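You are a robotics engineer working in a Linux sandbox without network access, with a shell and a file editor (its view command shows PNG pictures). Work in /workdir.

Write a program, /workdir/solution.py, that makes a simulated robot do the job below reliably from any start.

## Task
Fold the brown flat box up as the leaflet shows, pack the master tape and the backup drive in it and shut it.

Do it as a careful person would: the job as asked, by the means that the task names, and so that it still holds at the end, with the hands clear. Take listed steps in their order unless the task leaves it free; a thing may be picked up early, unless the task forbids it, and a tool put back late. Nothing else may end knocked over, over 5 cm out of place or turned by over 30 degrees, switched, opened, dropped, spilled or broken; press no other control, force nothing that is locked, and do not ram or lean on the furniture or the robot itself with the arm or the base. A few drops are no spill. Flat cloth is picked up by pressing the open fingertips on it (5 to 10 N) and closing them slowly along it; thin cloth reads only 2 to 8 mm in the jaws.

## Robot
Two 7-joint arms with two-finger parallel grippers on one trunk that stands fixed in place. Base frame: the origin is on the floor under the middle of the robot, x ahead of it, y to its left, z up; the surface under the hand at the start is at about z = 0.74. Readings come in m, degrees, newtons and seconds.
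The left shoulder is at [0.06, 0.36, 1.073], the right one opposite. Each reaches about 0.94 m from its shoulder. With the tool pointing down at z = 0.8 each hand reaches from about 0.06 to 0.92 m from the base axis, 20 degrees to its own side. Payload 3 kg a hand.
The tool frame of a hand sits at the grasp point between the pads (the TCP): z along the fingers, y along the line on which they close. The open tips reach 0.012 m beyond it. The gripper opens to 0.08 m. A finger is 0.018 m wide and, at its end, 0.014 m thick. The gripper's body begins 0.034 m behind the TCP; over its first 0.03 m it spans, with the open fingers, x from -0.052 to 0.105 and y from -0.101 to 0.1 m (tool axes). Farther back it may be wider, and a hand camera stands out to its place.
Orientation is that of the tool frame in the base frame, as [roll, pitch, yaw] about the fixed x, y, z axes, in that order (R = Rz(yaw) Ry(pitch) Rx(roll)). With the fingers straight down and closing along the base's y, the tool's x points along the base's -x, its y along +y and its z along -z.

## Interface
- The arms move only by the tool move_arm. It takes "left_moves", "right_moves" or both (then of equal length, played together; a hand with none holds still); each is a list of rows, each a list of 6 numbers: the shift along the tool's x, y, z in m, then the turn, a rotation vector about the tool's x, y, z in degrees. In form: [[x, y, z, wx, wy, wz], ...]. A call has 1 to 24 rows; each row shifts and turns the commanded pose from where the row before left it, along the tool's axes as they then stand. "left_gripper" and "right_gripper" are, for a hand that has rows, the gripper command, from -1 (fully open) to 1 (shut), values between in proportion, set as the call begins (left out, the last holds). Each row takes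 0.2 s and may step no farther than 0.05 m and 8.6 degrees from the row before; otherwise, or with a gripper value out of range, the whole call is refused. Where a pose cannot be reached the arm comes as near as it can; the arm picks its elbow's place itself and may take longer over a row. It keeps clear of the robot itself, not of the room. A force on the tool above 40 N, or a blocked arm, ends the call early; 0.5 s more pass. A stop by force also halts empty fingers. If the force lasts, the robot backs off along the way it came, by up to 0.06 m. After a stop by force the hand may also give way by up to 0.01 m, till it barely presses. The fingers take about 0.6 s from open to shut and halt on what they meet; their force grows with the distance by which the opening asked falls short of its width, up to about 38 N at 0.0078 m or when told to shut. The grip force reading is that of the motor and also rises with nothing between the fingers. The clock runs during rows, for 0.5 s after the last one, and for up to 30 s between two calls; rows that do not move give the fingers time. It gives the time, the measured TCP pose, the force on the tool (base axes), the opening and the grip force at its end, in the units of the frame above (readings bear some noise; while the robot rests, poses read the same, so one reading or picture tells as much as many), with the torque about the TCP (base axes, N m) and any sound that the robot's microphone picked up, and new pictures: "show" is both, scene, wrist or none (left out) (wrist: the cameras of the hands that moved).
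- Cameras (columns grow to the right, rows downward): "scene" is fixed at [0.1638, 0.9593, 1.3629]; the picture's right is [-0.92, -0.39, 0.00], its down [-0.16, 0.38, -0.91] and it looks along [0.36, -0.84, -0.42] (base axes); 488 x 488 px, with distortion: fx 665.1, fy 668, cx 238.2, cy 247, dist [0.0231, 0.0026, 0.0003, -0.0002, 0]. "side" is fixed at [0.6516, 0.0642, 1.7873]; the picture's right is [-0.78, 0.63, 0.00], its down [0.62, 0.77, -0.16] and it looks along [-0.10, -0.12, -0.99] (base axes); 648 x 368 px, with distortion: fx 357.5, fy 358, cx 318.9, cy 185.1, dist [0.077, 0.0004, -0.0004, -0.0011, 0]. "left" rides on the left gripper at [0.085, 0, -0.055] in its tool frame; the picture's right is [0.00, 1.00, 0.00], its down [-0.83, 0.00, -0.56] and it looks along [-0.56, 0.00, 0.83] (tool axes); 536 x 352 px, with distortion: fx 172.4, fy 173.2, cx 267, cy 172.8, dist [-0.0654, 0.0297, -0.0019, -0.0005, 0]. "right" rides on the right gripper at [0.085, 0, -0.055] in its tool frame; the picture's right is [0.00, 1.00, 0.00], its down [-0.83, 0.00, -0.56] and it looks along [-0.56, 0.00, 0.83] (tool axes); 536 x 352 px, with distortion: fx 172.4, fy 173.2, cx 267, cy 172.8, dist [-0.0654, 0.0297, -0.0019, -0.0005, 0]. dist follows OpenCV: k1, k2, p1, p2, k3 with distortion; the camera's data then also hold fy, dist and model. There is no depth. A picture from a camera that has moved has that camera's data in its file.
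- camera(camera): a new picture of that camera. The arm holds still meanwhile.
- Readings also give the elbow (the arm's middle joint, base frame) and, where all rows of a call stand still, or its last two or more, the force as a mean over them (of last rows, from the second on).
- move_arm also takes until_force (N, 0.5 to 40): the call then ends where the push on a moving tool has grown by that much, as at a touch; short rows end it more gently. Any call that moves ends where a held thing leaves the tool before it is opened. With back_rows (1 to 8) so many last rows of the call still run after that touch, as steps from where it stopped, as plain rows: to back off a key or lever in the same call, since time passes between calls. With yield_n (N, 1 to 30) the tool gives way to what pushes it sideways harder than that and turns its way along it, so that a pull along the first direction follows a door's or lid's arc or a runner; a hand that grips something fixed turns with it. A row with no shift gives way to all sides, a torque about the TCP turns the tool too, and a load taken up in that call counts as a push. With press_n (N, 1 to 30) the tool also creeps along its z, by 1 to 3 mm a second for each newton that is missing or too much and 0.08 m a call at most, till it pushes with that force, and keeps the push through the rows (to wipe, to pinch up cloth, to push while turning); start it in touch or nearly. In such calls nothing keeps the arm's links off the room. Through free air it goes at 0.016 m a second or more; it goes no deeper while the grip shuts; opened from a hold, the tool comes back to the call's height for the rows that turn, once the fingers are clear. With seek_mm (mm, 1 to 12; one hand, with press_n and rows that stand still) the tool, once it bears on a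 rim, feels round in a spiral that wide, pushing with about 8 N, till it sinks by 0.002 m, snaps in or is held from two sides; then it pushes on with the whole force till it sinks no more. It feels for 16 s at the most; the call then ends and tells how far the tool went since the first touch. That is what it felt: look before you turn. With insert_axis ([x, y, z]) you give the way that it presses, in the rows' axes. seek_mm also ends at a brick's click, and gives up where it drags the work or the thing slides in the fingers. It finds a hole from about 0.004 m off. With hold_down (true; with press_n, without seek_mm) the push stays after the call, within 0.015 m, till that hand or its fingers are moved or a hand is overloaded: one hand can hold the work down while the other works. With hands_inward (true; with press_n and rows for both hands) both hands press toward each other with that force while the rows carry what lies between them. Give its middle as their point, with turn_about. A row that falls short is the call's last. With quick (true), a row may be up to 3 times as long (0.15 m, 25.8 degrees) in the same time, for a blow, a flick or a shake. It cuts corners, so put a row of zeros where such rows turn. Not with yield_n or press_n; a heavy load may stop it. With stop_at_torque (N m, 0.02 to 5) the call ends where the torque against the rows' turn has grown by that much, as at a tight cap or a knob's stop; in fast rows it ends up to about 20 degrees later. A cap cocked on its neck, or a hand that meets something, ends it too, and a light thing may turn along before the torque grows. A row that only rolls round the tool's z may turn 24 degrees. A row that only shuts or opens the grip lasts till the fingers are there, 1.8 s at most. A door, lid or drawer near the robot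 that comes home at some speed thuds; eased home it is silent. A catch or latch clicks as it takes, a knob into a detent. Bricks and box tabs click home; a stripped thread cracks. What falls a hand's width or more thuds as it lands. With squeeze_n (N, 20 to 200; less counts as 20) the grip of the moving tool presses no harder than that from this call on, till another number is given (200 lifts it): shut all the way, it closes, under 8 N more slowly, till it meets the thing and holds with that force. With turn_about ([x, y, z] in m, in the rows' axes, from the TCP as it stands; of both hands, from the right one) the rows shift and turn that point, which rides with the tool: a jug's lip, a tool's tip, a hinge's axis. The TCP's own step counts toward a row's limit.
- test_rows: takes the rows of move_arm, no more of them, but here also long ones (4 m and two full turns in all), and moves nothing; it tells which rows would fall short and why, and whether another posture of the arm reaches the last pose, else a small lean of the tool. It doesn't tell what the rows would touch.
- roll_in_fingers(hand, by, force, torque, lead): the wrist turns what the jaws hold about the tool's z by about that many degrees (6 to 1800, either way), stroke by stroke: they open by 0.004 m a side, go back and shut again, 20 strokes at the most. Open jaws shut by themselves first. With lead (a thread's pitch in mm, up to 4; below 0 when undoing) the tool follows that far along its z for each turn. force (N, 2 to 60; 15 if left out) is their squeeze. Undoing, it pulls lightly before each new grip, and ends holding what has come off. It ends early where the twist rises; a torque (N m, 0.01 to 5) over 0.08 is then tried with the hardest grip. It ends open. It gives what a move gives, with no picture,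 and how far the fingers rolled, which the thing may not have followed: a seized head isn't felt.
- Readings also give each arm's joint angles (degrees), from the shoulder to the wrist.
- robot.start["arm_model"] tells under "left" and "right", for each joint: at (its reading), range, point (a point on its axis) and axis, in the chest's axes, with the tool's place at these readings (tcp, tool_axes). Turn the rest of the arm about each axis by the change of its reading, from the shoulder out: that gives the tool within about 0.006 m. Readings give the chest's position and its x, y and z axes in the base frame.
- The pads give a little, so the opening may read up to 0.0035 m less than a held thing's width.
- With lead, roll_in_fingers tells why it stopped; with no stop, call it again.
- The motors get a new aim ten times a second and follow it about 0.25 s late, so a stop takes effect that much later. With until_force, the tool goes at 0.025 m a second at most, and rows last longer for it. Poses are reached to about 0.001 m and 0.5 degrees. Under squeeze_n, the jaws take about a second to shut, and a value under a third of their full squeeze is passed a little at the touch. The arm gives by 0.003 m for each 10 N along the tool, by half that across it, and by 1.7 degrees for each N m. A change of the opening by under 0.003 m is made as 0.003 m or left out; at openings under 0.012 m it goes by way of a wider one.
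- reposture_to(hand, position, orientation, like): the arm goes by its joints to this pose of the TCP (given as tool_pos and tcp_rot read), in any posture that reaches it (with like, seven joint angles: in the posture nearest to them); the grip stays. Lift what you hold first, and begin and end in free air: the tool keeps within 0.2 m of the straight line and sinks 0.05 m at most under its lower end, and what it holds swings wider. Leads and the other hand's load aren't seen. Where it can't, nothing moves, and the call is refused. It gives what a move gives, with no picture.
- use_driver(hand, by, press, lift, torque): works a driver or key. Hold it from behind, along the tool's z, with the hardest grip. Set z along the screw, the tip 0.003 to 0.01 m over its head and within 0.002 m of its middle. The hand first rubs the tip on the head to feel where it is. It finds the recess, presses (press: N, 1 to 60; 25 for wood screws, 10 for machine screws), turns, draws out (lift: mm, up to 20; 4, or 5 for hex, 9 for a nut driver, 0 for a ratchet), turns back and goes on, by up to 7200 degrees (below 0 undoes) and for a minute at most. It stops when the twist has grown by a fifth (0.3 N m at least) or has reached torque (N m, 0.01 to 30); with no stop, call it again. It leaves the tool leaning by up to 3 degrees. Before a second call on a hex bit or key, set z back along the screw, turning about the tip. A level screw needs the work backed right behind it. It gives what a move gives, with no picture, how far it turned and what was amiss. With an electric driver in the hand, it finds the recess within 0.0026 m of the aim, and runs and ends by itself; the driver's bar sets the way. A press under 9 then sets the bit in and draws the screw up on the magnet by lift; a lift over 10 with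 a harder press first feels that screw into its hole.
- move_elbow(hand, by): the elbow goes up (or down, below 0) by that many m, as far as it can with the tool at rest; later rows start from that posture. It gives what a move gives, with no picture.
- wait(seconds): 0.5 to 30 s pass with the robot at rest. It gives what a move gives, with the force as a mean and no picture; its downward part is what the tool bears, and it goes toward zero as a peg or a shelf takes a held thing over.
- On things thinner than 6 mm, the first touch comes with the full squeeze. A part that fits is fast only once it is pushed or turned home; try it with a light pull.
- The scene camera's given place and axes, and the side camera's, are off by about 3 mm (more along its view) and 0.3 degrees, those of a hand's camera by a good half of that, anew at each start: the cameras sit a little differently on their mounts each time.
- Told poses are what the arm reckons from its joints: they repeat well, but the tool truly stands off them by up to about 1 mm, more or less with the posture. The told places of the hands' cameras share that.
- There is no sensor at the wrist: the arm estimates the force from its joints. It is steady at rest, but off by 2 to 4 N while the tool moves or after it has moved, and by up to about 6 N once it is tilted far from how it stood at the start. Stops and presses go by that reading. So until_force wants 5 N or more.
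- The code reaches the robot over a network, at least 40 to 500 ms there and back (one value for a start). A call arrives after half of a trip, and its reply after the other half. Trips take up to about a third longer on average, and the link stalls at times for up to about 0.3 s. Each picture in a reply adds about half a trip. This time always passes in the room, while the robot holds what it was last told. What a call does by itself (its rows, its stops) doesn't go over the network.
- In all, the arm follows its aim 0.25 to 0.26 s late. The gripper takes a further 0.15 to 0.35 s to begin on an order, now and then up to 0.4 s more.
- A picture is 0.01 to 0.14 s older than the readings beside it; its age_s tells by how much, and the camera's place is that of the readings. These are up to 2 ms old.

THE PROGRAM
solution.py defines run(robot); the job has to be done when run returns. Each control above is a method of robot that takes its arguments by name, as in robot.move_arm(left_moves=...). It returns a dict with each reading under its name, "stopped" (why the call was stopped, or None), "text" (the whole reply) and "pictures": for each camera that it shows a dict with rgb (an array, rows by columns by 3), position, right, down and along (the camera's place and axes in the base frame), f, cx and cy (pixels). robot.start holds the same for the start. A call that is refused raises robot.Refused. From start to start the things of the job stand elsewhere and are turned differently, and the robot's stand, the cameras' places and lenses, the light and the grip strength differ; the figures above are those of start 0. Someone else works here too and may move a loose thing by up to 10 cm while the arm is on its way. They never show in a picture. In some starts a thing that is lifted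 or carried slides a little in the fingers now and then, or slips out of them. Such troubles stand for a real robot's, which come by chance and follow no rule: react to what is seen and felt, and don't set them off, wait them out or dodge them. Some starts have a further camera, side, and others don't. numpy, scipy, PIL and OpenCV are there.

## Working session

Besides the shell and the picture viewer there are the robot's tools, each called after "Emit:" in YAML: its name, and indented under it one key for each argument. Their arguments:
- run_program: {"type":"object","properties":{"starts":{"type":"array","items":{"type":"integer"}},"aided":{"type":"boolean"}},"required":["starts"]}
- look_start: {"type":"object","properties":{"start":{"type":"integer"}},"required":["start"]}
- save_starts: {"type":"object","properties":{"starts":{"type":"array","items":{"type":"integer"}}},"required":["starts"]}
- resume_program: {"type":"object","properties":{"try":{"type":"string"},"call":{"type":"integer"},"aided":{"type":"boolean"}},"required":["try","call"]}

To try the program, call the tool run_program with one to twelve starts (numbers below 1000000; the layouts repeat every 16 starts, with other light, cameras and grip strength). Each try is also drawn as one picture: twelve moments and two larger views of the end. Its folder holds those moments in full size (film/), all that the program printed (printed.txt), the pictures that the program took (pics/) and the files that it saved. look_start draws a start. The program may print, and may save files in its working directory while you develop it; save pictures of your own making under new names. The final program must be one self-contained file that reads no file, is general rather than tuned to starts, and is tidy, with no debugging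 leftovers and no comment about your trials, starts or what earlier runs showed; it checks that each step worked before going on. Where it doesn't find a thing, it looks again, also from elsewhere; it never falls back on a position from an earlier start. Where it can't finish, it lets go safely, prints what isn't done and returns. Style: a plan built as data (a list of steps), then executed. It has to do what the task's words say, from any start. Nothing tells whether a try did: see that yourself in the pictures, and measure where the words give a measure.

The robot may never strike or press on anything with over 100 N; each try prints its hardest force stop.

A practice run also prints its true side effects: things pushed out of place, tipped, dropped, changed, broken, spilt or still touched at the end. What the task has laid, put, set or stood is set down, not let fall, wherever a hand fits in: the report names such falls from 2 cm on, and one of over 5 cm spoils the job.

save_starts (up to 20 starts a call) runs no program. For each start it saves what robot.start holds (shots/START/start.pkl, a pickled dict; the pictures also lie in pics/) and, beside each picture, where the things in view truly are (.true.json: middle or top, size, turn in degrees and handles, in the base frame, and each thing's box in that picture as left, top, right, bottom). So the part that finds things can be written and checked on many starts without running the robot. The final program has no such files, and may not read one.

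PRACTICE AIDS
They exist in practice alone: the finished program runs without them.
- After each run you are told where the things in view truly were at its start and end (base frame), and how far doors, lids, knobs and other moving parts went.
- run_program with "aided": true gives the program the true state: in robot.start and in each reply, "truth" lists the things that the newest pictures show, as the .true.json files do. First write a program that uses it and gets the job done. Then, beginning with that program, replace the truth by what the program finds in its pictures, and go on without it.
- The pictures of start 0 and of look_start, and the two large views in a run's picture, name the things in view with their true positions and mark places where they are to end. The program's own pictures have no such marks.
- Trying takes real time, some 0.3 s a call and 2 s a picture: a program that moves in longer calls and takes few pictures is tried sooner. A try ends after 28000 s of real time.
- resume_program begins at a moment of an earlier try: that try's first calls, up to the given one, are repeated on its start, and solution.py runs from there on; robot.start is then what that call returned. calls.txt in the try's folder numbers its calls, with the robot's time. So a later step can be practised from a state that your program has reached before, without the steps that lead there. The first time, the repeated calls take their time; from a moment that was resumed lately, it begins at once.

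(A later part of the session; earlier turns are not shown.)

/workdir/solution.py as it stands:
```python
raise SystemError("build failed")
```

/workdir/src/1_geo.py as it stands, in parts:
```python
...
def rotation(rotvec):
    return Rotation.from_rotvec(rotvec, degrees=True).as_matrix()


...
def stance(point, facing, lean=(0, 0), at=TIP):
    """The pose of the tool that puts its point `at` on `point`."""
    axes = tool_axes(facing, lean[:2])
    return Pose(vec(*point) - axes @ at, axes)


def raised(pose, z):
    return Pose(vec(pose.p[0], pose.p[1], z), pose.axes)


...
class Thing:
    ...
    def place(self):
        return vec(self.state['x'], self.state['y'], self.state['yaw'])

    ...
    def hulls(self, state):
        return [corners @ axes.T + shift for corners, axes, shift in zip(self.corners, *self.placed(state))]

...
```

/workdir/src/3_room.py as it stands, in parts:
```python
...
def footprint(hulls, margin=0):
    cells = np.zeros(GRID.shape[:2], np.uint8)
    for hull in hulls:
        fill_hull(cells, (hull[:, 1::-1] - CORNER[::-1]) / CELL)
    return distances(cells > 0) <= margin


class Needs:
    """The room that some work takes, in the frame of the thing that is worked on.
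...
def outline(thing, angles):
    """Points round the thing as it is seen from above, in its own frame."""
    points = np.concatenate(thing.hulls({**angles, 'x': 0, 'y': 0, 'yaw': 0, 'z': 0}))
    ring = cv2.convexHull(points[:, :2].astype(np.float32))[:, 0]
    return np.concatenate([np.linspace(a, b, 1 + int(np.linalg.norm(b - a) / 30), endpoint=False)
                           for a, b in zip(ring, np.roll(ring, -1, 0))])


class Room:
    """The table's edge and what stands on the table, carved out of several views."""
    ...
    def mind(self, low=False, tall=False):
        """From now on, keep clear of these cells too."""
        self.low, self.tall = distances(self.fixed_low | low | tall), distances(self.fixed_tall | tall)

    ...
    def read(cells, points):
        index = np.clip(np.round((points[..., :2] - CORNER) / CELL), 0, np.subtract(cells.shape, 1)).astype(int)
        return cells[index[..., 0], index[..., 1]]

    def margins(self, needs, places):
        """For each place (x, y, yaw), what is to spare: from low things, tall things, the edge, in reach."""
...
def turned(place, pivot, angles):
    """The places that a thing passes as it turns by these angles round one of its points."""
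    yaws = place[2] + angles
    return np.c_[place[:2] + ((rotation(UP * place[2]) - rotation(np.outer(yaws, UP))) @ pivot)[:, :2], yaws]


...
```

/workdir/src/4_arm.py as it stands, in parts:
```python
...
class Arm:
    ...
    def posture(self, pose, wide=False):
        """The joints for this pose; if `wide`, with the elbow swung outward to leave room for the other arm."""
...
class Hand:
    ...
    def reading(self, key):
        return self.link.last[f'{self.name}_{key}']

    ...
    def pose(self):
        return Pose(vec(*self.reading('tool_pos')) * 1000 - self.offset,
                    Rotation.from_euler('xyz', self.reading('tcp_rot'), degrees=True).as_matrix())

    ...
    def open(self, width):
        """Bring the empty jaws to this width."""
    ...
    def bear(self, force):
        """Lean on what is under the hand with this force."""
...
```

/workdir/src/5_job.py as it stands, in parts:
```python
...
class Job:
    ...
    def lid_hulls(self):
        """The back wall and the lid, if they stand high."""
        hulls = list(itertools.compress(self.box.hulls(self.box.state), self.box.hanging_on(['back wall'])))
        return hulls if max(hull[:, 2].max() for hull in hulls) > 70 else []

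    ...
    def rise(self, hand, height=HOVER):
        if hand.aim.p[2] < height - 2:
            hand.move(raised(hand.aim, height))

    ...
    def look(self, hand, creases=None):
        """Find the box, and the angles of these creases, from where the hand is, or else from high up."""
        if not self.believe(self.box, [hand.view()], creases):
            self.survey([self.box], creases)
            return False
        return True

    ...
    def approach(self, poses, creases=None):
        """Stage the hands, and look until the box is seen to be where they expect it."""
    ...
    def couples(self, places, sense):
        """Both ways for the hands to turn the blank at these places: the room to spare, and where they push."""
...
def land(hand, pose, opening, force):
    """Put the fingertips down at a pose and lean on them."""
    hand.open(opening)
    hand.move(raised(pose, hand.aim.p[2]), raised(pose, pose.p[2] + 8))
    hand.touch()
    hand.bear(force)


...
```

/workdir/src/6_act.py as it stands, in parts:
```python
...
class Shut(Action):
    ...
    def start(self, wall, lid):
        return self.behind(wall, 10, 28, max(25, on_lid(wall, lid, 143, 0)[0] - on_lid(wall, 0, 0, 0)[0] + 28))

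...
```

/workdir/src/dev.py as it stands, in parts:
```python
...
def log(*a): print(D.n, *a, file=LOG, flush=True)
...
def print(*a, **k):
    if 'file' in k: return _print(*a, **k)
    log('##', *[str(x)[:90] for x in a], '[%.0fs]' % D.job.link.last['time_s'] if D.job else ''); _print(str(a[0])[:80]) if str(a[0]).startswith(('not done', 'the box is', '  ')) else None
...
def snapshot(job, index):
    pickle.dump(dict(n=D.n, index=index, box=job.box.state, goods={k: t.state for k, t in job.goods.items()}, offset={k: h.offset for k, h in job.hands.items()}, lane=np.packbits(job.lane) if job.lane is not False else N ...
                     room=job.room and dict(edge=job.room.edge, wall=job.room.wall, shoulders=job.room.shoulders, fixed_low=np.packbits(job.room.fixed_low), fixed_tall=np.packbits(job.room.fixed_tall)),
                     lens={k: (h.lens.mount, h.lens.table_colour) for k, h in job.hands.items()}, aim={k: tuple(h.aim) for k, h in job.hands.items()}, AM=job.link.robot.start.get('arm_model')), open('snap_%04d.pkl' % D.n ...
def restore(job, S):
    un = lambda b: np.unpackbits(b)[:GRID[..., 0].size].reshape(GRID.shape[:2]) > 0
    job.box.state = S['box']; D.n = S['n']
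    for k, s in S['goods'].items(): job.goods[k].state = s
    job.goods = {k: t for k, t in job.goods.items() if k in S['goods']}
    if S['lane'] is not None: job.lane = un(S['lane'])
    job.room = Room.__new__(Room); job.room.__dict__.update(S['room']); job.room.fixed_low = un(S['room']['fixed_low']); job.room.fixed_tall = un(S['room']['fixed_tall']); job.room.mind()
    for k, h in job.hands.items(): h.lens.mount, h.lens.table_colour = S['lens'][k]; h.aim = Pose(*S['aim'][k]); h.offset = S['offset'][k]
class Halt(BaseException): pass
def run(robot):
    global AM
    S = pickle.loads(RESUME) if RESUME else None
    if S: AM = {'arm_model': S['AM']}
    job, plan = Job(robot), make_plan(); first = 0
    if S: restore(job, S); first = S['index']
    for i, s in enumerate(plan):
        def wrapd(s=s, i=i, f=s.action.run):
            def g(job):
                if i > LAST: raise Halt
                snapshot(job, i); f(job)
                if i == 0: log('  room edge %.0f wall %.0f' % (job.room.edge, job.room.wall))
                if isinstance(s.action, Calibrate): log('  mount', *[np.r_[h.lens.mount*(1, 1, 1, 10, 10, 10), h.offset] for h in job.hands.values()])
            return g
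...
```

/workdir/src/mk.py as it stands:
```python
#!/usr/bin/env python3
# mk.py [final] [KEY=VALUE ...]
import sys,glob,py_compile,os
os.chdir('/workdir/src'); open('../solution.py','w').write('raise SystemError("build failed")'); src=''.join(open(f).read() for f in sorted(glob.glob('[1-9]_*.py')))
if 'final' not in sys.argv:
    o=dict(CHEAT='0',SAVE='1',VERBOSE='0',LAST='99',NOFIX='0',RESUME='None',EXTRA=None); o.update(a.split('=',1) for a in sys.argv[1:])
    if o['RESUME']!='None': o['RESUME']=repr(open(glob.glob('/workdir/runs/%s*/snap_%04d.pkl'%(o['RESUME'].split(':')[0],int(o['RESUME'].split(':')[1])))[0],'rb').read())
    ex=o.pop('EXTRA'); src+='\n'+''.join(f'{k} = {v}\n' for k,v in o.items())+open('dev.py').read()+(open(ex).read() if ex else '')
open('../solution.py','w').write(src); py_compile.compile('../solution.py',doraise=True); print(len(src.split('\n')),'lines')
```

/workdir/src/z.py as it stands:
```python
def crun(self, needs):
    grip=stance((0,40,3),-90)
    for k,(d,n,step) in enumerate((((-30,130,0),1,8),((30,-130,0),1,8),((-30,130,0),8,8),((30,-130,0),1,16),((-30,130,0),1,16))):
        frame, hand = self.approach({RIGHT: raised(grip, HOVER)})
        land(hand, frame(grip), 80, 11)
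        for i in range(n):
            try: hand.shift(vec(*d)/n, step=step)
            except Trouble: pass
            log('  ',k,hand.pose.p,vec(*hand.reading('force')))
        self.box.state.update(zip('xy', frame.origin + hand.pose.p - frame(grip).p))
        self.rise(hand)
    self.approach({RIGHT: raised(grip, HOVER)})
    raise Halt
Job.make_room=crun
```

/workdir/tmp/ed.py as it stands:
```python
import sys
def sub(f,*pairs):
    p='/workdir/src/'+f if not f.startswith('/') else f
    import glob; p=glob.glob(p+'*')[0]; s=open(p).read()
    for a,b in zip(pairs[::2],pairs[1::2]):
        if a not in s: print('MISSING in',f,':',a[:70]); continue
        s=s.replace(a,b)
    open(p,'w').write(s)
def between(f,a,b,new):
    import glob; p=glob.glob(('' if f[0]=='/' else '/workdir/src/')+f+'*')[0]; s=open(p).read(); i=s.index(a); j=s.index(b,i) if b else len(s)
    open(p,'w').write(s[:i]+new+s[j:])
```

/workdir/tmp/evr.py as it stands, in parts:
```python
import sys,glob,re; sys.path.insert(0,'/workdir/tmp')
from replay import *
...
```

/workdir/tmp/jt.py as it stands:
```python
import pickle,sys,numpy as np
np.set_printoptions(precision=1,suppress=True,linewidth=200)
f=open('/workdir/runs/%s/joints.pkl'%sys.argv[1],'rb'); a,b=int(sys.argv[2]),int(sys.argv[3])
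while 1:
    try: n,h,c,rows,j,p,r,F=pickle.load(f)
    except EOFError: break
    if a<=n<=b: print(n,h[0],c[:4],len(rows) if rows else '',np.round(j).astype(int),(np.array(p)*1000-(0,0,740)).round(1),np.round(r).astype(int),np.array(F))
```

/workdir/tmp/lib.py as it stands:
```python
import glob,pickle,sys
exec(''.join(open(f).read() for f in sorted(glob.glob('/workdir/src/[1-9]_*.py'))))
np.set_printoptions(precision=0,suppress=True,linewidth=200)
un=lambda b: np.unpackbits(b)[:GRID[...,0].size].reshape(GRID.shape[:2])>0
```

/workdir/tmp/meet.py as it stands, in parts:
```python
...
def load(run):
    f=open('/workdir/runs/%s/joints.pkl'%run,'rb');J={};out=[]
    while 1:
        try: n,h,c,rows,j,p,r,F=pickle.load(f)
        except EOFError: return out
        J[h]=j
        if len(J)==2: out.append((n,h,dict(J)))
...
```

```bash
cd /workdir/src; python3 - <<'E'
import sys; sys.path.insert(0,'/workdir/tmp')
from ed import *
between('mk.py',"    if o['RESUME']!='None'","    ex=","""    if o['RESUME']!='None':
        r,c=o['RESUME'].split(':'); o['CALL']=c; o['RESUME']=repr(open(max(f for f in glob.glob('/workdir/runs/%s/snap_*.pkl'%r) if int(f[-8:-4])<=int(c)),'rb').read())
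""")
sub('dev.py',"h.offset = S['offset'][k]\n","h.offset = S['offset'][k]; h.aim = h.aim if CALL == S['n'] else h.pose\n    D.n = CALL\n",
"if S: restore(job, S); first = S['index']","if S: restore(job, S); first = S['index'] + (CALL != S['n'])",
"class Halt(","""_needs_of = needs_of
def needs_of(steps, box):
    if len(steps) < 23: snapshot(D.job, min(LAST+1, 23)-len(steps))
    return _needs_of(steps, box)
class Halt(""")
E
./mk.py RESUME=110_start115:66 EXTRA=z.py NOFIX=1
```

```text
1837 lines
```

Emit:
resume_program:
  try: "110_start115"
  call: 66
  aided: true

```text
start 115: the program ran to its end; ended at 237 s after 57 calls; force stops 4, the hardest at 40 N; side effects: none; picture: runs/112_start115/film.png
truly, at the start (base frame, m): brown flat box middle [0.509, -0.211, 0.741], turned -103.0 degrees; master tape middle [0.421, 0.037, 0.748], turned -40.0 degrees; brown flat box inside top [0.511, -0.212, 0.743], turned -103.0 degrees; backup drive middle [0.578, 0.004, 0.749], turned -110.0 degrees; brown flat box right side middle [0.486, -0.317, 0.741], turned to 0.0 degrees (shut 90.0, open 0.0); brown flat box right back ear middle [0.581, -0.338, 0.741], turned to 0.0 degrees (shut 90.0, open 0.0); brown flat box right front ear middle [0.388, -0.294, 0.741], turned to -0.0 degrees (shut 90.0, open 0.0); brown flat box back wall middle [0.605, -0.233, 0.741], turned to -0.0 degrees (shut 90.0, open 0.0); brown flat box front wall middle [0.414, -0.19, 0.741], turned to -0.0 degrees (shut 90.0, open 0.0); brown flat box right lid wing middle [0.677, -0.35, 0.741], turned to 0.0 degrees (shut 90.0, open 0.0); brown flat box wall top middle [0.389, -0.184, 0.741], turned to -0.0 degrees (shut 90.0, open 0.0); brown flat box inner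 wall middle [0.365, -0.179, 0.741], turned to 0.0 degrees (shut 90.0, open 0.0); leaflet middle [0.595, -0.616, 0.873], turned -95.0 degrees; brown flat box lid middle [0.696, -0.253, 0.741], turned to 0.0 degrees (shut 90.0, open 0.0); brown strip knob middle [0.468, 0.126, 0.749], turned -80.0 degrees; brown flat box left side middle [0.533, -0.106, 0.741], turned to 0.0 degrees (shut 90.0, open 0.0)
truly, at the end (base frame, m): brown flat box middle [0.54, -0.275, 0.741], turned -103.0 degrees; master tape middle [0.331, 0.203, 0.748], turned -90.0 degrees; brown flat box inside top [0.542, -0.275, 0.743], turned -103.0 degrees; backup drive middle [0.34, 0.501, 0.749], turned -30.0 degrees; brown flat box back wall middle [0.636, -0.297, 0.741], turned to 0.0 degrees (shut 90.0, open 0.0); brown flat box left side middle [0.564, -0.17, 0.742], turned to 0.2 degrees (shut 90.0, open 0.0); brown flat box left back ear middle [0.659, -0.191, 0.742], turned to 0.2 degrees (shut 90.0, open 0.0); brown flat box front wall middle [0.445, -0.254, 0.742], turned to 0.1 degrees (shut 90.0, open 0.0); brown flat box right side middle [0.517, -0.381, 0.742], turned to 0.3 degrees (shut 90.0, open 0.0); brown flat box right back ear middle [0.612, -0.402, 0.742], turned to 0.4 degrees (shut 90.0, open 0.0); brown flat box wall top middle [0.42, -0.248, 0.742], turned to 0.0 degrees (shut 90.0, open 0.0); brown flat box left front ear middle [0.466, -0.148, 0.742], turned to 0.4 degrees (shut 90.0, open 0.0); brown flat box lid middle [0.727, -0.317, 0.741], turned to -0.0 degrees (shut 90.0, open 0.0); brown flat box inner wall middle [0.396, -0.243, 0.742], turned to 0.0 degrees (shut 90.0, open 0.0); brown flat box left lid wing middle [0.751, -0.222, 0.742], turned to 0.0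 degrees (shut 90.0, open 0.0); brown flat box right front ear middle [0.419, -0.358, 0.742], turned to 0.0 degrees (shut 90.0, open 0.0)
truly, parts that move: brown flat box right side turns from 90 (shut) to 0 (open) degrees: 0 at the start, 0 to 0.3 on the way, 0.3 at the end; brown flat box right back ear turns from 90 (shut) to 0 (open) degrees: 0 at the start, 0 to 0.4 on the way, 0.4 at the end; brown flat box right front ear turns from 90 (shut) to 0 (open) degrees: -0 at the start, -0 to -0 on the way, 0 at the end; brown flat box back wall turns from 90 (shut) to 0 (open) degrees: -0 at the start, -0 to 0.1 on the way, 0 at the end; brown flat box front wall turns from 90 (shut) to 0 (open) degrees: -0 at the start, -0 to 0.3 on the way, 0.1 at the end; brown flat box right lid wing turns from 90 (shut) to 0 (open) degrees: 0 at the start, 0 to 0 on the way, 0 at the end; brown flat box wall top turns from 90 (shut) to 0 (open) degrees: -0 at the start, -0 to -0 on the way, 0 at the end; brown flat box inner wall turns from 90 (shut) to 0 (open) degrees: 0 at the start, 0 to 0 on the way, 0 at the end
```

```bash
cd /workdir; ./L | cut -c1-80 | head -40
```

```text
== runs/112_start115
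66 ## calibrate the cameras [144s]
71 see box 1 [512 -212 -103] q0.82 err [2.8 0.4 0.2] 
76 STOP in row 2 (right hand): the force on the tool passed its limit at 40 N (t
76 0 [550.7 -217.3 14.9] [-0.2 -1.2 2.4]
78 see box 1 [512 -210 -103] q0.82 err [2.4 0.3 0.2] 
82 1 [581 -348.3 14.8] [-2.5 2.9 10.5]
84 see box 1 [538 -289 -102] q0.86 err [1.1 -0.5 -0.4] 
88 see box 1 [539 -288 -102] q0.81 err [1.9 -0.1 -0.3] 
93 2 [575 -281.4 14.9] [0.2 -6.1 14.2]
94 2 [570.8 -265.1 14.6] [0.6 -4.1 9.4]
95 STOP in row 3 (right hand): the force on the tool passed its limit at 40 N (t
95 2 [569.1 -257.4 14.9] [-1.4 -0.9 3.6]
96 2 [566.2 -241.9 14.9] [0.8 -1.9 0.6]
97 2 [561.5 -225.4 15.1] [0 -1.1 0.5]
98 2 [558.4 -208.9 15.1] [-0.3 -1.2 0.7]
99 2 [554.9 -193.1 15.1] [0 -1.6 1 ]
100 2 [550.4 -176.3 15.1] [-0.2 -2 4.3]
102 see box 1 [532 -258 -102] q0.80 err [1.5 0.5 -0 ] 
106 see box 1 [532 -259 -102] q0.81 err [2 0.1 -0.1] 
111 STOP in row 7 (right hand): the force on the tool passed its limit at 40 N (
111 3 [587.9 -340.4 14.7] [-0.7 -1.3 2.1]
113 see box 1 [546 -298 -103] q0.86 err [1.9 -0.6 -0.6] 
117 see box 1 [546 -298 -102] q0.81 err [2.1 -0.7 -0.4] 
121 STOP in row 5 (right hand): the force on the tool passed its limit at 40 N (
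121 4 [575.6 -262.2 14.8] [-0.1 -1 3 ]
123 see box 1 [542 -275 -103] q0.81 err [2.4 0.2 0.3] 
123 halt
123 real 83s
```

```bash
cd /workdir/src; cat > z.py <<'E'
def crun(self, needs):
    for tag,force,step,lean,w,fac in (('light',6,8,0,80,-90),('slow',11,3,0,80,-90),('shut',11,8,0,0,-90),('perp',11,8,0,80,0),('lean',11,8,20,0,0),('fast',8,30,0,80,-90)):
      for sg in (1,-1):
        grip=stance((0,40,3),fac,(-lean*sg,0),(TOE if sg<0 else HEEL) if lean else TIP)
        frame, hand = self.approach({RIGHT: raised(grip, HOVER)}); p0=self.box.place
        land(hand, frame(grip), w, force); goal=hand.pose.p+vec(-20,100,0)*sg; n=0
        for i in range(5):
            try: hand.go(Pose(vec(*goal[:2],hand.aim.p[2]),hand.aim.axes), step=step); break
            except Trouble: n+=1; hand.bear(force)
        f=vec(*hand.reading('force'))
        self.box.state.update(zip('xy', frame.origin + hand.pose.p - frame(grip).p))
        self.rise(hand); hand.open(80); self.look(hand); log('RES',tag,sg,'stops',n,(self.box.place-p0).round(),f.round())
    raise Halt
Job.make_room=crun
E
./mk.py RESUME=110_start115:66 EXTRA=z.py NOFIX=1
```

```text
1837 lines
```

Emit:
resume_program:
  try: "110_start115"
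  call: 66
  aided: true

```text
start 115: the program ran to its end; ended at 397 s after 155 calls; force stops 10, the hardest at 40 N; side effects: none; picture: runs/113_start115/film.png
truly, at the start (base frame, m): brown flat box middle [0.509, -0.211, 0.741], turned -103.0 degrees; master tape middle [0.421, 0.037, 0.748], turned -40.0 degrees; brown flat box inside top [0.511, -0.212, 0.743], turned -103.0 degrees; backup drive middle [0.578, 0.004, 0.749], turned -110.0 degrees; brown flat box right side middle [0.486, -0.317, 0.741], turned to 0.0 degrees (shut 90.0, open 0.0); brown flat box right back ear middle [0.581, -0.338, 0.741], turned to 0.0 degrees (shut 90.0, open 0.0); brown flat box right front ear middle [0.388, -0.294, 0.741], turned to -0.0 degrees (shut 90.0, open 0.0); brown flat box back wall middle [0.605, -0.233, 0.741], turned to -0.0 degrees (shut 90.0, open 0.0); brown flat box front wall middle [0.414, -0.19, 0.741], turned to -0.0 degrees (shut 90.0, open 0.0); brown flat box right lid wing middle [0.677, -0.35, 0.741], turned to 0.0 degrees (shut 90.0, open 0.0); brown flat box wall top middle [0.389, -0.184, 0.741], turned to -0.0 degrees (shut 90.0, open 0.0); brown flat box inner wall middle [0.365, -0.179, 0.741], turned to 0.0 degrees (shut 90.0, open 0.0); leaflet middle [0.595, -0.616, 0.873], turned -95.0 degrees; brown flat box lid middle [0.696, -0.253, 0.741], turned to 0.0 degrees (shut 90.0, open 0.0); brown strip knob middle [0.468, 0.126, 0.749], turned -80.0 degrees; brown flat box left side middle [0.533, -0.106, 0.741], turned to 0.0 degrees (shut 90.0, open 0.0)
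truly, at the end (base frame, m): brown flat box middle [0.541, -0.201, 0.742], turned -100.0 degrees; master tape middle [0.331, 0.203, 0.748], turned -90.0 degrees; brown flat box inside top [0.542, -0.201, 0.743], turned -100.0 degrees; backup drive middle [0.34, 0.501, 0.749], turned -30.0 degrees; brown flat box back wall middle [0.637, -0.218, 0.742], turned to -0.0 degrees (shut 90.0, open 0.0); brown flat box right back ear middle [0.619, -0.324, 0.742], turned to 0.6 degrees (shut 90.0, open 0.0); brown flat box right side middle [0.522, -0.308, 0.742], turned to 0.0 degrees (shut 90.0, open 0.0); brown flat box lid middle [0.729, -0.233, 0.741], turned to 0.0 degrees (shut 90.0, open 0.0); brown flat box right lid wing middle [0.715, -0.331, 0.742], turned to 0.2 degrees (shut 90.0, open 0.0); brown flat box front wall middle [0.444, -0.185, 0.742], turned to 0.3 degrees (shut 90.0, open 0.0); brown flat box left back ear middle [0.655, -0.111, 0.742], turned to 0.3 degrees (shut 90.0, open 0.0); brown flat box right front ear middle [0.424, -0.291, 0.742], turned to 0.5 degrees (shut 90.0, open 0.0); brown flat box left side middle [0.559, -0.094, 0.742], turned to 0.3 degrees (shut 90.0, open 0.0); brown flat box wall top middle [0.419, -0.18, 0.742], turned to -0.0 degrees (shut 90.0, open 0.0); brown flat box left lid wing middle [0.748, -0.137, 0.742], turned to 0.1 degrees (shut 90.0, open 0.0); brown flat box inner wall middle [0.395, -0.176, 0.742], turned to -0.0 degrees (shut 90.0, open 0.0)
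truly, parts that move: brown flat box right side turns from 90 (shut) to 0 (open) degrees: 0 at the start, 0 to 0.4 on the way, 0 at the end; brown flat box right back ear turns from 90 (shut) to 0 (open) degrees: 0 at the start, 0 to 0.6 on the way, 0.6 at the end; brown flat box right front ear turns from 90 (shut) to 0 (open) degrees: -0 at the start, -0 to 0.5 on the way, 0.5 at the end; brown flat box back wall turns from 90 (shut) to 0 (open) degrees: -0 at the start, -0 to 0.1 on the way, -0 at the end; brown flat box front wall turns from 90 (shut) to 0 (open) degrees: -0 at the start, -0 to 0.3 on the way, 0.3 at the end; brown flat box right lid wing turns from 90 (shut) to 0 (open) degrees: 0 at the start, 0 to 0.2 on the way, 0.2 at the end; brown flat box wall top turns from 90 (shut) to 0 (open) degrees: -0 at the start, -0 to -0 on the way, -0 at the end; brown flat box inner wall turns from 90 (shut) to 0 (open) degrees: 0 at the start, 0 to 0 on the way, -0 at the end
```

```bash
cd /workdir; G="RES|Err|halt" ./L | cut -c1-80 | head -40
```

```text
== runs/113_start115
80 RES light 1 stops 1 [-7 43 -0] [1 -4 7]
88 RES light -1 stops 0 [10 -29 0] [-1 0 5]
101 RES slow 1 stops 0 [-17 77 -0] [-0 -4 11]
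111 RES slow -1 stops 0 [20 -68 0] [-1 5 11]
126 RES shut 1 stops 1 [-10 76 -1] [1 -6 13]
136 RES shut -1 stops 0 [19 -93 1] [-1 3 9]
157 RES perp 1 stops 4 [-3 64 -0] [1 -4 11]
167 RES perp -1 stops 0 [12 -69 1] [1 5 11]
180 RES lean 1 stops 0 [-18 94 -1] [-1 -3 10]
191 RES lean -1 stops 0 [20 -97 3] [-1 5 13]
209 RES fast 1 stops 3 [-8 58 -0] [2 -4 8]
221 RES fast -1 stops 1 [13 -44 -0] [0 2 6]
221 halt
```

```bash
cd /workdir; R=113 G="see" ./L 167 | head -6 | cut -c1-70; cat tmp/dry.py | head -30; R=110 S=105 ./L 104 | grep -E "place|STOP|see box|calib|fold up" | sed 's/: the force.*//; s/ err.*//' | awk '/fold up/{exit} {print}' | cut -c1-75 | head -14 | paste -sd'|'; ls runs/110_start105/film | head -20
```

```text
== runs/113_start115
167 see box 1 [531 -213 -101] q0.84 err [-1.7 -0.8 0.1] 
171 see box 1 [531 -213 -101] q0.80 err [-2.3 -1.5 0.1] 
180 see box 1 [513 -119 -102] q0.81 err [-1.8 -1.3 -0.1] 
182 see box 1 [514 -118 -102] q0.90 err [-1 0 -0] 
191 see box 1 [534 -215 -99] q0.89 err [-1.5 0.3 -0.2] 
# dry.py [-v] layouts...   (layout>=100: random variation of layout%100)
import os; os.environ['OMP_NUM_THREADS']=os.environ['OPENBLAS_NUM_THREADS']='1'
exec(open('/workdir/tmp/lib.py').read())
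cv2.setNumThreads(1)
V='-v' in sys.argv
def fk(arm,q):
    A,s,P,X=np.eye(3),np.zeros(3),[],[]
    for T,p,a in zip(rotation(arm.axes*(q-arm.at)[:,None]),arm.points,arm.axes):
        P.append(A@p+s); X.append(A@a); A,s=A@T,s+A@(p-T@p)
    return Pose(A@arm.tool.p+s,A@arm.tool.axes),np.array(P),np.array(X)
def ik(arm,q,pose):
    lo,hi=arm.rng; free=np.ones(7)
    for _ in range(16):
        t,P,X=fk(arm,q); e=np.r_[pose.p-t.p,300*Rotation.from_matrix(pose.axes@t.axes.T).as_rotvec()]
        if np.linalg.norm(e)<.5: break
        tg=unit(np.cross(P[5]-P[0],P[3]-P[0])); ln=P[5]-P[0]; k=(P[3]-P[0])@ln/(ln@ln); sw=(np.cross(X,P[3]-P)@tg)*(np.arange(7)<3)-k*(np.cross(X,P[5]-P)@tg)*(np.arange(7)<4); J=np.r_[np.cross(X,t.p-P).T,300*X.T,[sw*.15]]*free; d=np.degrees(J.T@np.linalg.solve(J@J.T+400*np.eye(7),np.r_[e,0])); q=q+d/max(1,abs(d).max()/6); free*=(q>lo)&(q<hi); q=np.clip(q,lo,hi)
    return q,np.linalg.norm(e)
def balls(arm,q):
    t,P,X=fk(arm,q); z=t.axes[:,2]; f=P[4]-384*X[4]*np.sign(X[4]@(P[4]-P[3]))
    seg=[(P[0],P[2],62,6),(P[3]-50*X[3],P[3]+50*X[3],62,3),(f,P[4],58,9),(P[5]-40*X[5],P[5]+40*X[5],55,3),(P[5]+80*X[5]*-arm.side,P[5]+80*X[5]*-arm.side+(f-P[4])*150/384,50,4),(t.p-250*z,t.p-120*z,48,4),(t.p+t.axes@(0,-75,-62),t.p+t.axes@(0,75,-62),30,5)]
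    return np.concatenate([np.c_[np.linspace(a,b,n),np.full(n,r)] for a,b,r,n in seg]+[[[*(t.p+t.axes@(92,0,-67)),20],[*(t.p+t.axes@(0,47,4)),10],[*(t.p+t.axes@(0,-47,4)),10]]])
class Fake:
    class Refused(Exception): pass
    def __init__(s,start):
        s.start=start; s.arm={n:Arm(start,n) for n in SIDE}; s.q={n:vec(*start[n+'_joint angles']) for n in SIDE}; s.w={n:80 for n in SIDE}; s.worst={}; s.job=None; s.step='survey'; s.n=0
        for n,a in s.arm.items(): a.rng=vec(*start['arm_model'][n]['range']).T
        s.pose={n:fk(s.arm[n],s.q[n])[0] for n in SIDE}; s.B={n:balls(s.arm[n],s.q[n]) for n in SIDE}
    def note(s,k,v,n):
        if k=='ik' and s.worst.get((s.step,k),(9,))[0]<-4: return
        if v<s.worst.get((s.step,k),(1e9,))[0]: s.worst[s.step,k]=(v,n[0],s.n,np.r_[s.pose[n].p,tool_angles(s.pose[n].axes,FACING[n]),s.q[n]])
104 see box 2 [465 -65 -146] q0.79|104 place [465 -65.2 214.3] [-9 53 99 -73] -> 0:520,-68,-85 12:448,-116,-60|109 see box 1 [467 -62 -146] q0.84|121 STOP in row 8 (right hand)|136 see box 2 [438 -100 -110] q0.79|140 see box 1 [441 -99 -110] q0.81|150 see box 1 [439 -100 -110] q0.81|156 ## calibrate the cameras [307s]|158 see box 1 [438 -100 -110] q0.81|161 see box 1 [445 -101 -110] q0.81|166 see box 1 [440 -99 -110] q0.81|169 see box 1 [445 -99 -110] q0.82
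00_0s.png
01_57s.png
02_89s.png
03_149s.png
04_235s.png
05_329s.png
06_512s.png
07_671s.png
08_829s.png
09_1028s.png
10_1202s.png
11_1406s.png
```

```bash
cd /workdir/tmp; cat lib.py | head -30; cat > sn.py <<'E'
import sys,glob,pickle,numpy as np
src=''.join(open(f).read() for f in sorted(glob.glob('/workdir/src/[1-9]_*.py'))); exec(src)
np.set_printoptions(precision=0,suppress=True,linewidth=200)
def job_at(run,call):
    S=pickle.load(open(max(f for f in glob.glob('/workdir/runs/%s/snap_*.pkl'%run) if int(f[-8:-4])<=call),'rb'))
    un = lambda b: np.unpackbits(b)[:GRID[..., 0].size].reshape(GRID.shape[:2]) > 0
    st=pickle.load(open(glob.glob('/workdir/shots/*/start.pkl')[0],'rb')); st['arm_model']=S['AM']
    R=type('R',(),dict(start=st)); job=Job(R); job.box.state=S['box']
    job.goods={k:t for k,t in job.goods.items() if k in S['goods']}
    for k,s in S['goods'].items(): job.goods[k].state=s
    if S['lane'] is not None: job.lane=un(S['lane'])
    job.room = Room.__new__(Room); job.room.__dict__.update(S['room']); job.room.fixed_low = un(S['room']['fixed_low']); job.room.fixed_tall = un(S['room']['fixed_tall']); job.room.mind()
    for k,h in job.hands.items(): h.aim=Pose(*S['aim'][k])
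    return job
E
cat > t1.py <<'E'
exec(open('sn.py').read())
job=job_at('110_start105',45); r=job.room; print(r.edge,r.wall,job.box.place)
needs=Needs([],outline(job.box,job.box.state),[(0,10),(0,90)])
for x in (420,460,500,540,580):
  for y in (-110,-140,-170,-200):
    p=vec(x,y,153)-np.r_[(rotation(UP*153)@PIVOT)[:2],0]
    P=turned(p,PIVOT,np.linspace(0,122,13)); m=r.margins(needs,P).min(0)
    t=np.max([s for s,_ in job.couples(P,1)],0)
    print(x,y,m[:3],t)
E
python3 t1.py
```

```text
import glob,pickle,sys
exec(''.join(open(f).read() for f in sorted(glob.glob('/workdir/src/[1-9]_*.py'))))
np.set_printoptions(precision=0,suppress=True,linewidth=200)
un=lambda b: np.unpackbits(b)[:GRID[...,0].size].reshape(GRID.shape[:2])>0
260.0 -868.0 [ 506. -150.  153.]
420 -110 [-25. -29.  99.] [-82. -66. -50. -39. -25.  -4.  13.  12.  39.  54.  22. -10. -38.]
420 -140 [-25. -29.  99.] [-82. -66. -58. -49. -32.  -9.  19.  41.  59.  54.  22. -10. -38.]
420 -170 [-25. -29.  99.] [-82. -70. -67. -55. -36. -11.  17.  48.  53.  32.  22. -10. -38.]
420 -200 [-25. -29.  99.] [-82. -79. -73. -58. -37. -11.  18.  49.  40.  10.   5. -10. -38.]
460 -110 [-21.  15.  99.] [-38. -22. -17.  -8.   8.  26.  14.   5.  10.  41.  34.  30.   2.]
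460 -140 [ 8. 15. 99.] [-38. -31. -28. -17.   2.  26.  42.  37.  40.  34.  20.   5.   2.]
460 -170 [-17.  15.  99.] [-39. -42. -36. -23.  -2.  24.  54.  44.  24.  16.   2. -10.  -8.]
460 -200 [-5. -4. 99.] [-44. -51. -42. -26.  -3.  24.  55.  32.   2. -13. -19. -22. -38.]
500 -110 [-25.  55.  99.] [ 2. 13. 15. 25. 43. 43. 15.  5.  6. 15. 10. 28. 42.]
500 -140 [-0. 26. 99.] [ -1.  -0.   4.  17.  37.  63.  43.  37.  23.   9. -15.  -4.  22.]
500 -170 [-9.  4. 99.] [-18. -11.  -3.  12.  34.  61.  46.  16.   5. -13. -24. -36.  -6.]
500 -200 [-21. -25.  99.] [-36. -19.  -9.   9.  33.  61.  28.  -4. -22. -35. -41. -56. -40.]
540 -110 [-26.  43.  99.] [-17.   6.  23.  46.  70.  74.  38.  10.   5.  -3.   8.  33.  46.]
540 -140 [-4. 19. 99.] [-33.  -5.  22.  46.  70.  71.  47.  20.   0. -28. -20.   2.  29.]
540 -170 [-9. -9. 99.] [-44. -22.  10.  43.  70.  45.  20.  -1. -24. -36. -54. -24.   1.]
540 -200 [-37. -41.  99.] [-44. -38.  -7.  27.  57.  28.  -5. -22. -46. -58. -70. -60. -28.]
580 -110 [-24.   3.  99.] [-50. -34. -17.   6.  30.  62.  35.   3. -12.  -3.  16.  34.   6.]
580 -140 [-1.  7. 99.] [-48. -39. -18.   6.  30.  47.  19.  -4. -43. -36. -12.   9.   6.]
580 -170 [-21. -25.  99.] [-50. -55. -24.   6.  30.  26.  -2. -29. -44. -64. -48. -18.   6.]
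580 -200 [-41. -45.  99.] [-46. -71. -40.  -6.  25.  -1. -20. -49. -67. -81. -74. -52. -20.]
```

View /workdir/runs/110_start105/film/04_235s.png

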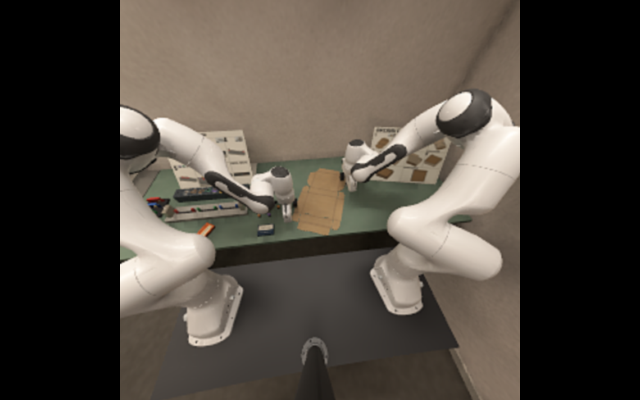

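```bash
cd /workdir/tmp; cat > t2.py <<'E'
exec(open('sn.py').read())
job=job_at('110_start116',470); r=job.room; print(r.edge,r.wall,job.box.place,r.shoulders)
t=job.goods['master tape']; print(t.place)
others = [o.hulls(o.state)[0] for o in job.goods.values() if o is not t]
r.mind(low=footprint(others), tall=footprint(job.lid_hulls()))
a=job.hands[LEFT].arm
for f in (0,180):
  for x in (0,18,-18):
    g=stance((x,0,4),f); print(f,x,r.margins(Needs([(LEFT,g)]),t.place[None])[0],a.posture(t.frame(raised(g,130))),a.posture(t.frame(g)))
for x,y in ((330,200),(330,280),(330,360),(330,440),(330,500),(300,280),(370,280),(400,280)):
  print(x,y,[(f,int(r.margins(Needs([(LEFT,stance((0,0,4),f))]),vec(x,y,0)[None])[0,3]),a.posture(stance((x,y,4),f))[[3,6]].round().astype(int).tolist(),a.posture(stance((x,y,118),f))[[3,6]].round().astype(int).tolist()) for f in (0,90,180)])
E
python3 t2.py; sed -n '30,200p' dry.py | cut -c1-220 | tail -22
```

```text
260.0 -772.0 [438. -28. -60.] {'left': array([ 60., 360., 333.]), 'right': array([  60., -360.,  333.])}
[339. 277.  -1.]
0 0 [45. 54. 99. -9.] [ -45.  -40.   77.  166.   58.   48. -201.] [-20.  20.  18. 161. -85.   6. -99.]
0 18 [29. 46. 99.  6.] [ -45.  -33.   75.  166.   54.   41. -201.] [ -20.   20.   18.  159.  -78.    6. -106.]
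0 -18 [ 65.  38.  99. -24.] [ -44.  -48.   80.  166.   61.   56. -201.] [-21.  19.  18. 162. -93.   6. -92.]
180 0 [45. 24. 99. -9.] [-50. -91.  89. 166.  88.  92. -37.] [-20.  20.  18. 161. -85.   6.  81.]
180 18 [29. 40. 99.  6.] [-49. -53.  83. 166.  73.  56. -33.] [-20.  20.  18. 159. -78.   6.  74.]
180 -18 [ 65.   4.  99. -24.] [-49. -91.  88. 166.  85.  94. -36.] [-21.  19.  18. 162. -93.   6.  88.]
330 200 [(0, 11, [158, -89], [166, -193]), (90, 11, [158, 1], [166, -103]), (180, 11, [158, 91], [166, -13])]
330 280 [(0, -16, [161, -95], [166, -201]), (90, -16, [161, -5], [166, -126]), (180, -16, [161, 85], [166, -36])]
330 360 [(0, -27, [162, -107], [166, -201]), (90, -27, [162, -17], [166, -143]), (180, -27, [162, 73], [166, -53])]
330 440 [(0, -17, [161, -128], [166, -201]), (90, -17, [161, -38], [166, -159]), (180, -17, [161, 52], [166, -69])]
330 500 [(0, -10, [160, -148], [166, -158]), (90, 2, [160, -58], [166, -68]), (180, 2, [160, 32], [166, 22])]
300 280 [(0, -41, [163, -83], [166, -201]), (90, -41, [163, 7], [166, -124]), (180, -41, [163, 97], [166, -34])]
370 280 [(0, 17, [159, -111], [166, -201]), (90, 17, [159, -21], [166, -114]), (180, 17, [159, 69], [166, -24])]
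400 280 [(0, 43, [156, -121], [165, -172]), (90, 43, [156, -31], [165, -82]), (180, 43, [156, 59], [165, 8])]
        for n in job.hands:
            for p in self.poses: job.approach({n:p})
        self.finished=True
    Calibrate.run=cal
    slide=Job.slide
    def sl(s,goal):
        st=R.step; R.step='slide'; a=s.box.place; slide(s,goal); R.step=st; out.append('%s>%d,%d,%d'%(cur[1:] and cur[1]+1,*s.box.place[:2],wrap(s.box.place[2])))
    Job.slide=sl
    for i,s in enumerate(plan):
        def f(job,i=i,s=s,run=s.action.run):
            cur[:]=s.action,i; m=job.room.margins(needs_of([s],job.box)[0],job.box.place[None])[0] if s.action.stances else [0]; out.extend(['(%d:%s%d)'%(i,'LTER'[np.argmin(m)],min(m))] if min(m)<-1 else []); R.step=str(
        s.action.run=f
    if os.environ.get('X'): exec(os.environ['X'],{**g,**locals()})
    left=execute(job,plan[:int(os.environ.get('N',99))]); R.step='end'; job.let_go()
    lim=dict(arm=float(os.environ.get('A',5)),wall=15,tall=5,leaf=10,low=0,ik=0)
    bad=['%s:%s%d%s%s'%(st,kd,v[0],v[1],'%s\n    '%v[3].round().astype(int).tolist() if V else '') for (st,kd),v in R.worst.items() if v[0]<lim[kd] and kd in os.environ.get('K',kd)]
    return '%d n%d %s%s\n     %s'%(k,R.n,' '.join(out),' LEFT '+left[0].title if left else '',' '.join(bad)[:int(os.environ.get('W',700)) if V else 170])
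if __name__=='__main__':
    from multiprocessing import Pool
    ks=[int(a) for a in sys.argv[1:] if a[0]!='-'] or sorted(int(f[:-4]) for f in os.listdir('/workdir/rooms'))
    with Pool(min(os.cpu_count(),len(ks)),maxtasksperchild=1) as P:
        for r in P.imap(one,ks): sys.stdout.write(r+'\n')
```

```bash
cd /workdir; R=110 S=113 ./L 497 | sed 's/: the force.*//' | cut -c1-110 | head -24; python3 tmp/jt.py 110_start113 505 538 | awk '{$3=$4=""; print}' | sed 's/\[[^]]*\]//' | cut -c1-70 | head -28
```

```text
== runs/110_start113
497 see box 1 [434 -13 -64] q0.89 err [-1.3 -2.3 0.1] BW 27/33 LID 22/16 LW 99/90 
497 ## pack the master tape [954s]
498 see box 1 [434 -13 -64] q0.89 err [-1.2 -2.4 0.1] LW 99/90 
503 see master 1 [351 498 -30] q0.85 err [1 -1.4 0.1] 
509 STOP in row 24 (left hand): the held thing left the tool; the commanded pose is now the measured one
510 ## the master tape slipped out [980s]
513 see master 1 [355 159 -12] q0.81 err [1.5 -1.4 -0.6] 
513 -> NOT OK
513 ## pack the master tape [982s]
517 see box 1 [434 -13 -64] q0.88 err [-1.1 -2.1 -0.1] LW 99/90 
521 see master 1 [352 159 -10] q0.84 err [-0.7 -0.9 0.6] 
538 see master 1 [421 28 26] q0.67 err [3.6 1 0.3] 
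538 ## pack the backup drive [1024s]
542 see box 1 [434 -13 -64] q0.86 err [-1.3 -1.7 -0 ] LW 99/90 
546 see backup 1 [383 277 -168] q0.77 err [-1.6 -0.6 -0.2] 
550 see backup 1 [383 277 -169] q0.89 err [-1.8 -1.1 -0.7] 
553 ## a finger came down on something beside the backup drive [1046s]
562 see box 2 [433 -13 -64] q0.86 err [-1.6 -1.5 0.3] LW 99/90 
564 see backup 1 [386 276 -169] q0.94 err [0.8 -1.9 -0.6] 
564 -> NOT OK
564 ## pack the backup drive [1065s]
568 see box 1 [434 -13 -64] q0.87 err [-0.9 -2 -0 ] LW 99/90 
572 see backup 1 [383 277 -169] q0.90 err [-1.6 -1.1 -0.6] 
505 l    [343.7 503.9 40. ] [180 0 150] [ 0.3 0.6 -0.5]
506 l    [343.7 504.3 16.3] [180 0 150] [-0.6 0.4 1.7]
507 l    [343.7 504.3 16.3] [180 0 150] [-0.8 0.9 0.9]
508 l    [343.7 504.3 16.3] [180 0 150] [-0.9 0.8 0.9]
509 l    [345.6 159.8 63.3] [180 0 179] [-1.5 0.9 0.8]
510 l    [345.6 159.8 63.2] [180 0 179] [-1.4 1. 0.9]
511 l    [345.7 159.5 130.3] [180 0 179] [-2.2 1.6 -0.7]
512 l    [345.4 159.8 130.3] [180 0 179] [-2.3 1.1 0.6]
514 l    [345.8 159.7 330.5] [180 0 179] [-1. 1.5 1.8]
515 l    [423. 148.6 330.5] [-180 0 116] [-1.3 -0.9 1.2]
516 l    [422.5 149.3 271.8] [-180 0 116] [-1.1 0.8 0.5]
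518 l    [422.7 149.2 330.8] [-180 0 116] [-1.6 2. 1.6]
519 l    [373.2 156.1 330.9] [-180 0 168] [-0.8 0.4 0.1]
520 l    [373.3 156.9 130.2] [-180 0 168] [-1.5 0.9 0.9]
522 l    [373.3 156.8 130.4] [-180 0 168] [-1.6 0.1 1.6]
523 l    [370.9 156.5 40.6] [180 0 170] [0.1 0.9 2.4]
524 l    [371.2 157.5 16.3] [-180 0 170] [-0.6 2.4 2. ]
525 l    [371.1 157.6 16.4] [-180 0 170] [-0.8 2.2 2.3]
526 l    [371.2 157.6 16.4] [-180 0 170] [-0.8 2.2 2.3]
527 l    [391.9 4.7 68.4] [ 180 0 -154] [-0.6 0.3 -1. ]
528 l    [440. 20.1 68. ] [ 180 0 -154] [ 0. -0.4 -1.3]
529 l    [439.9 20.2 27.2] [ 180 0 -154] [-0.8 0.3 1.6]
530 l    [440.5 20.2 19.4] [-180 0 -154] [-1. 1. 1.7]
531 l    [439.7 20.1 19.4] [-180 0 -154] [-1.2 0.4 1.5]
532 l    [440.5 20.2 130.5] [-180 0 -154] [-0.9 1.7 0.7]
533 l    [440.4 19.9 130.3] [-180 0 -154] [-1.4 1.3 0.8]
534 l    [444.4 -32.8 19.9] [ 180 0 -154] [-1.7 1.2 2. ]
535 l    [437. -15.5 20.6] [ 180 0 -154] [-1.4 0.8 0.9]
```

```bash
cd /workdir; R=110 S=113 G="master|backup|room" ./L | sed 's/: the force.*//' | cut -c1-90 | head -11; python3 tmp/jt.py 110_start113 30 46 | awk '{$3=$4=""; print}' | sed 's/\[[^]]*\]//' | cut -c1-70 | head -20; cd tmp; cat > t3.py <<'E'
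exec(open('sn.py').read())
ims=[]
for run,c in (('110_start113',60),('110_start116',60)):
    job=job_at(run,c); r=job.room
    im=np.full((*GRID.shape[:2],3),255,np.uint8); im[job.lane]=(200,255,200); im[r.fixed_low]=(0,160,255); im[r.fixed_tall]=(60,60,60)
    for t in job.goods.values(): im[footprint(t.hulls(t.state))]=(255,0,0)
    ims.append(cv2.resize(im[:200,100:440][::-1,::-1],None,fx=2,fy=2,interpolation=cv2.INTER_NEAREST))
cv2.imwrite('a.png',np.hstack(ims))
E
python3 t3.py
```

```text
== runs/110_start113
10 see master 4 [705 112 -49] q0.82 err [-2.8 -0.8 2.4] 5.9s
10 see backup 4 [478 165 -9] q0.83 err [-2 0.4 -1.6] 4.1s
10 room edge 260 wall -772
10 ## move the master tape out of the way [13s]
14 see master 1 [707 112 -51] q0.89 err [-0.8 -0.9 0.4] 
28 see master 1 [350 499 -30] q0.87 err [0.2 -0.1 0.1] 
28 ## move the backup drive out of the way [54s]
32 see backup 1 [477 165 -8] q0.91 err [-2.5 -0.2 -0.6] 
47 see backup 1 [394 332 180] q0.64 err [4.7 1.5 -0.1] t18 
497 ## pack the master tape [954s]
30 l    [487.5 163.4 330.3] [180 0 171] [-2.6 0.9 -1.8]
31 l    [488. 163.6 130.2] [180 0 172] [0.4 1.7 2. ]
33 l    [487.9 163.6 130.2] [180 0 172] [0.3 1.8 2. ]
34 l    [487. 163.4 39.2] [180 0 172] [-1.9 1.5 -0.9]
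35 l    [487.5 163.2 15.7] [-180 0 172] [-1. 1.1 0.5]
36 l    [487.5 163.2 15.8] [-180 0 172] [-0.9 1.1 0.3]
37 l    [487.6 163.2 15.8] [-180 0 172] [-1. 1.1 0.2]
38 l    [403.9 109.4 43.6] [-180 0 101] [-1. 1.1 -0.8]
39 l    [390. 164.4 43.8] [-180 0 0] [-1.3 0.1 -0.6]
40 l    [381.3 329.4 43.8] [-180 0 0] [ 0. 0.6 -0.1]
41 l    [380.9 328.7 27.4] [-180 0 0] [-6.3 2.8 14.6]
42 l    [380.7 329. 27. ] [180 0 0] [-3.3 -1.7 22.3]
43 l    [381.2 329.8 26.1] [180 0 0] [-2.1 2.4 4.2]
44 l    [381.2 329.9 26.2] [180 0 0] [-1.5 1.1 -0.3]
45 l    [380.9 329.3 129.4] [-180 0 0] [0.2 1.8 0.6]
46 l    [380.7 329.7 129.2] [180 0 0] [-1. 1.6 0.4]
```

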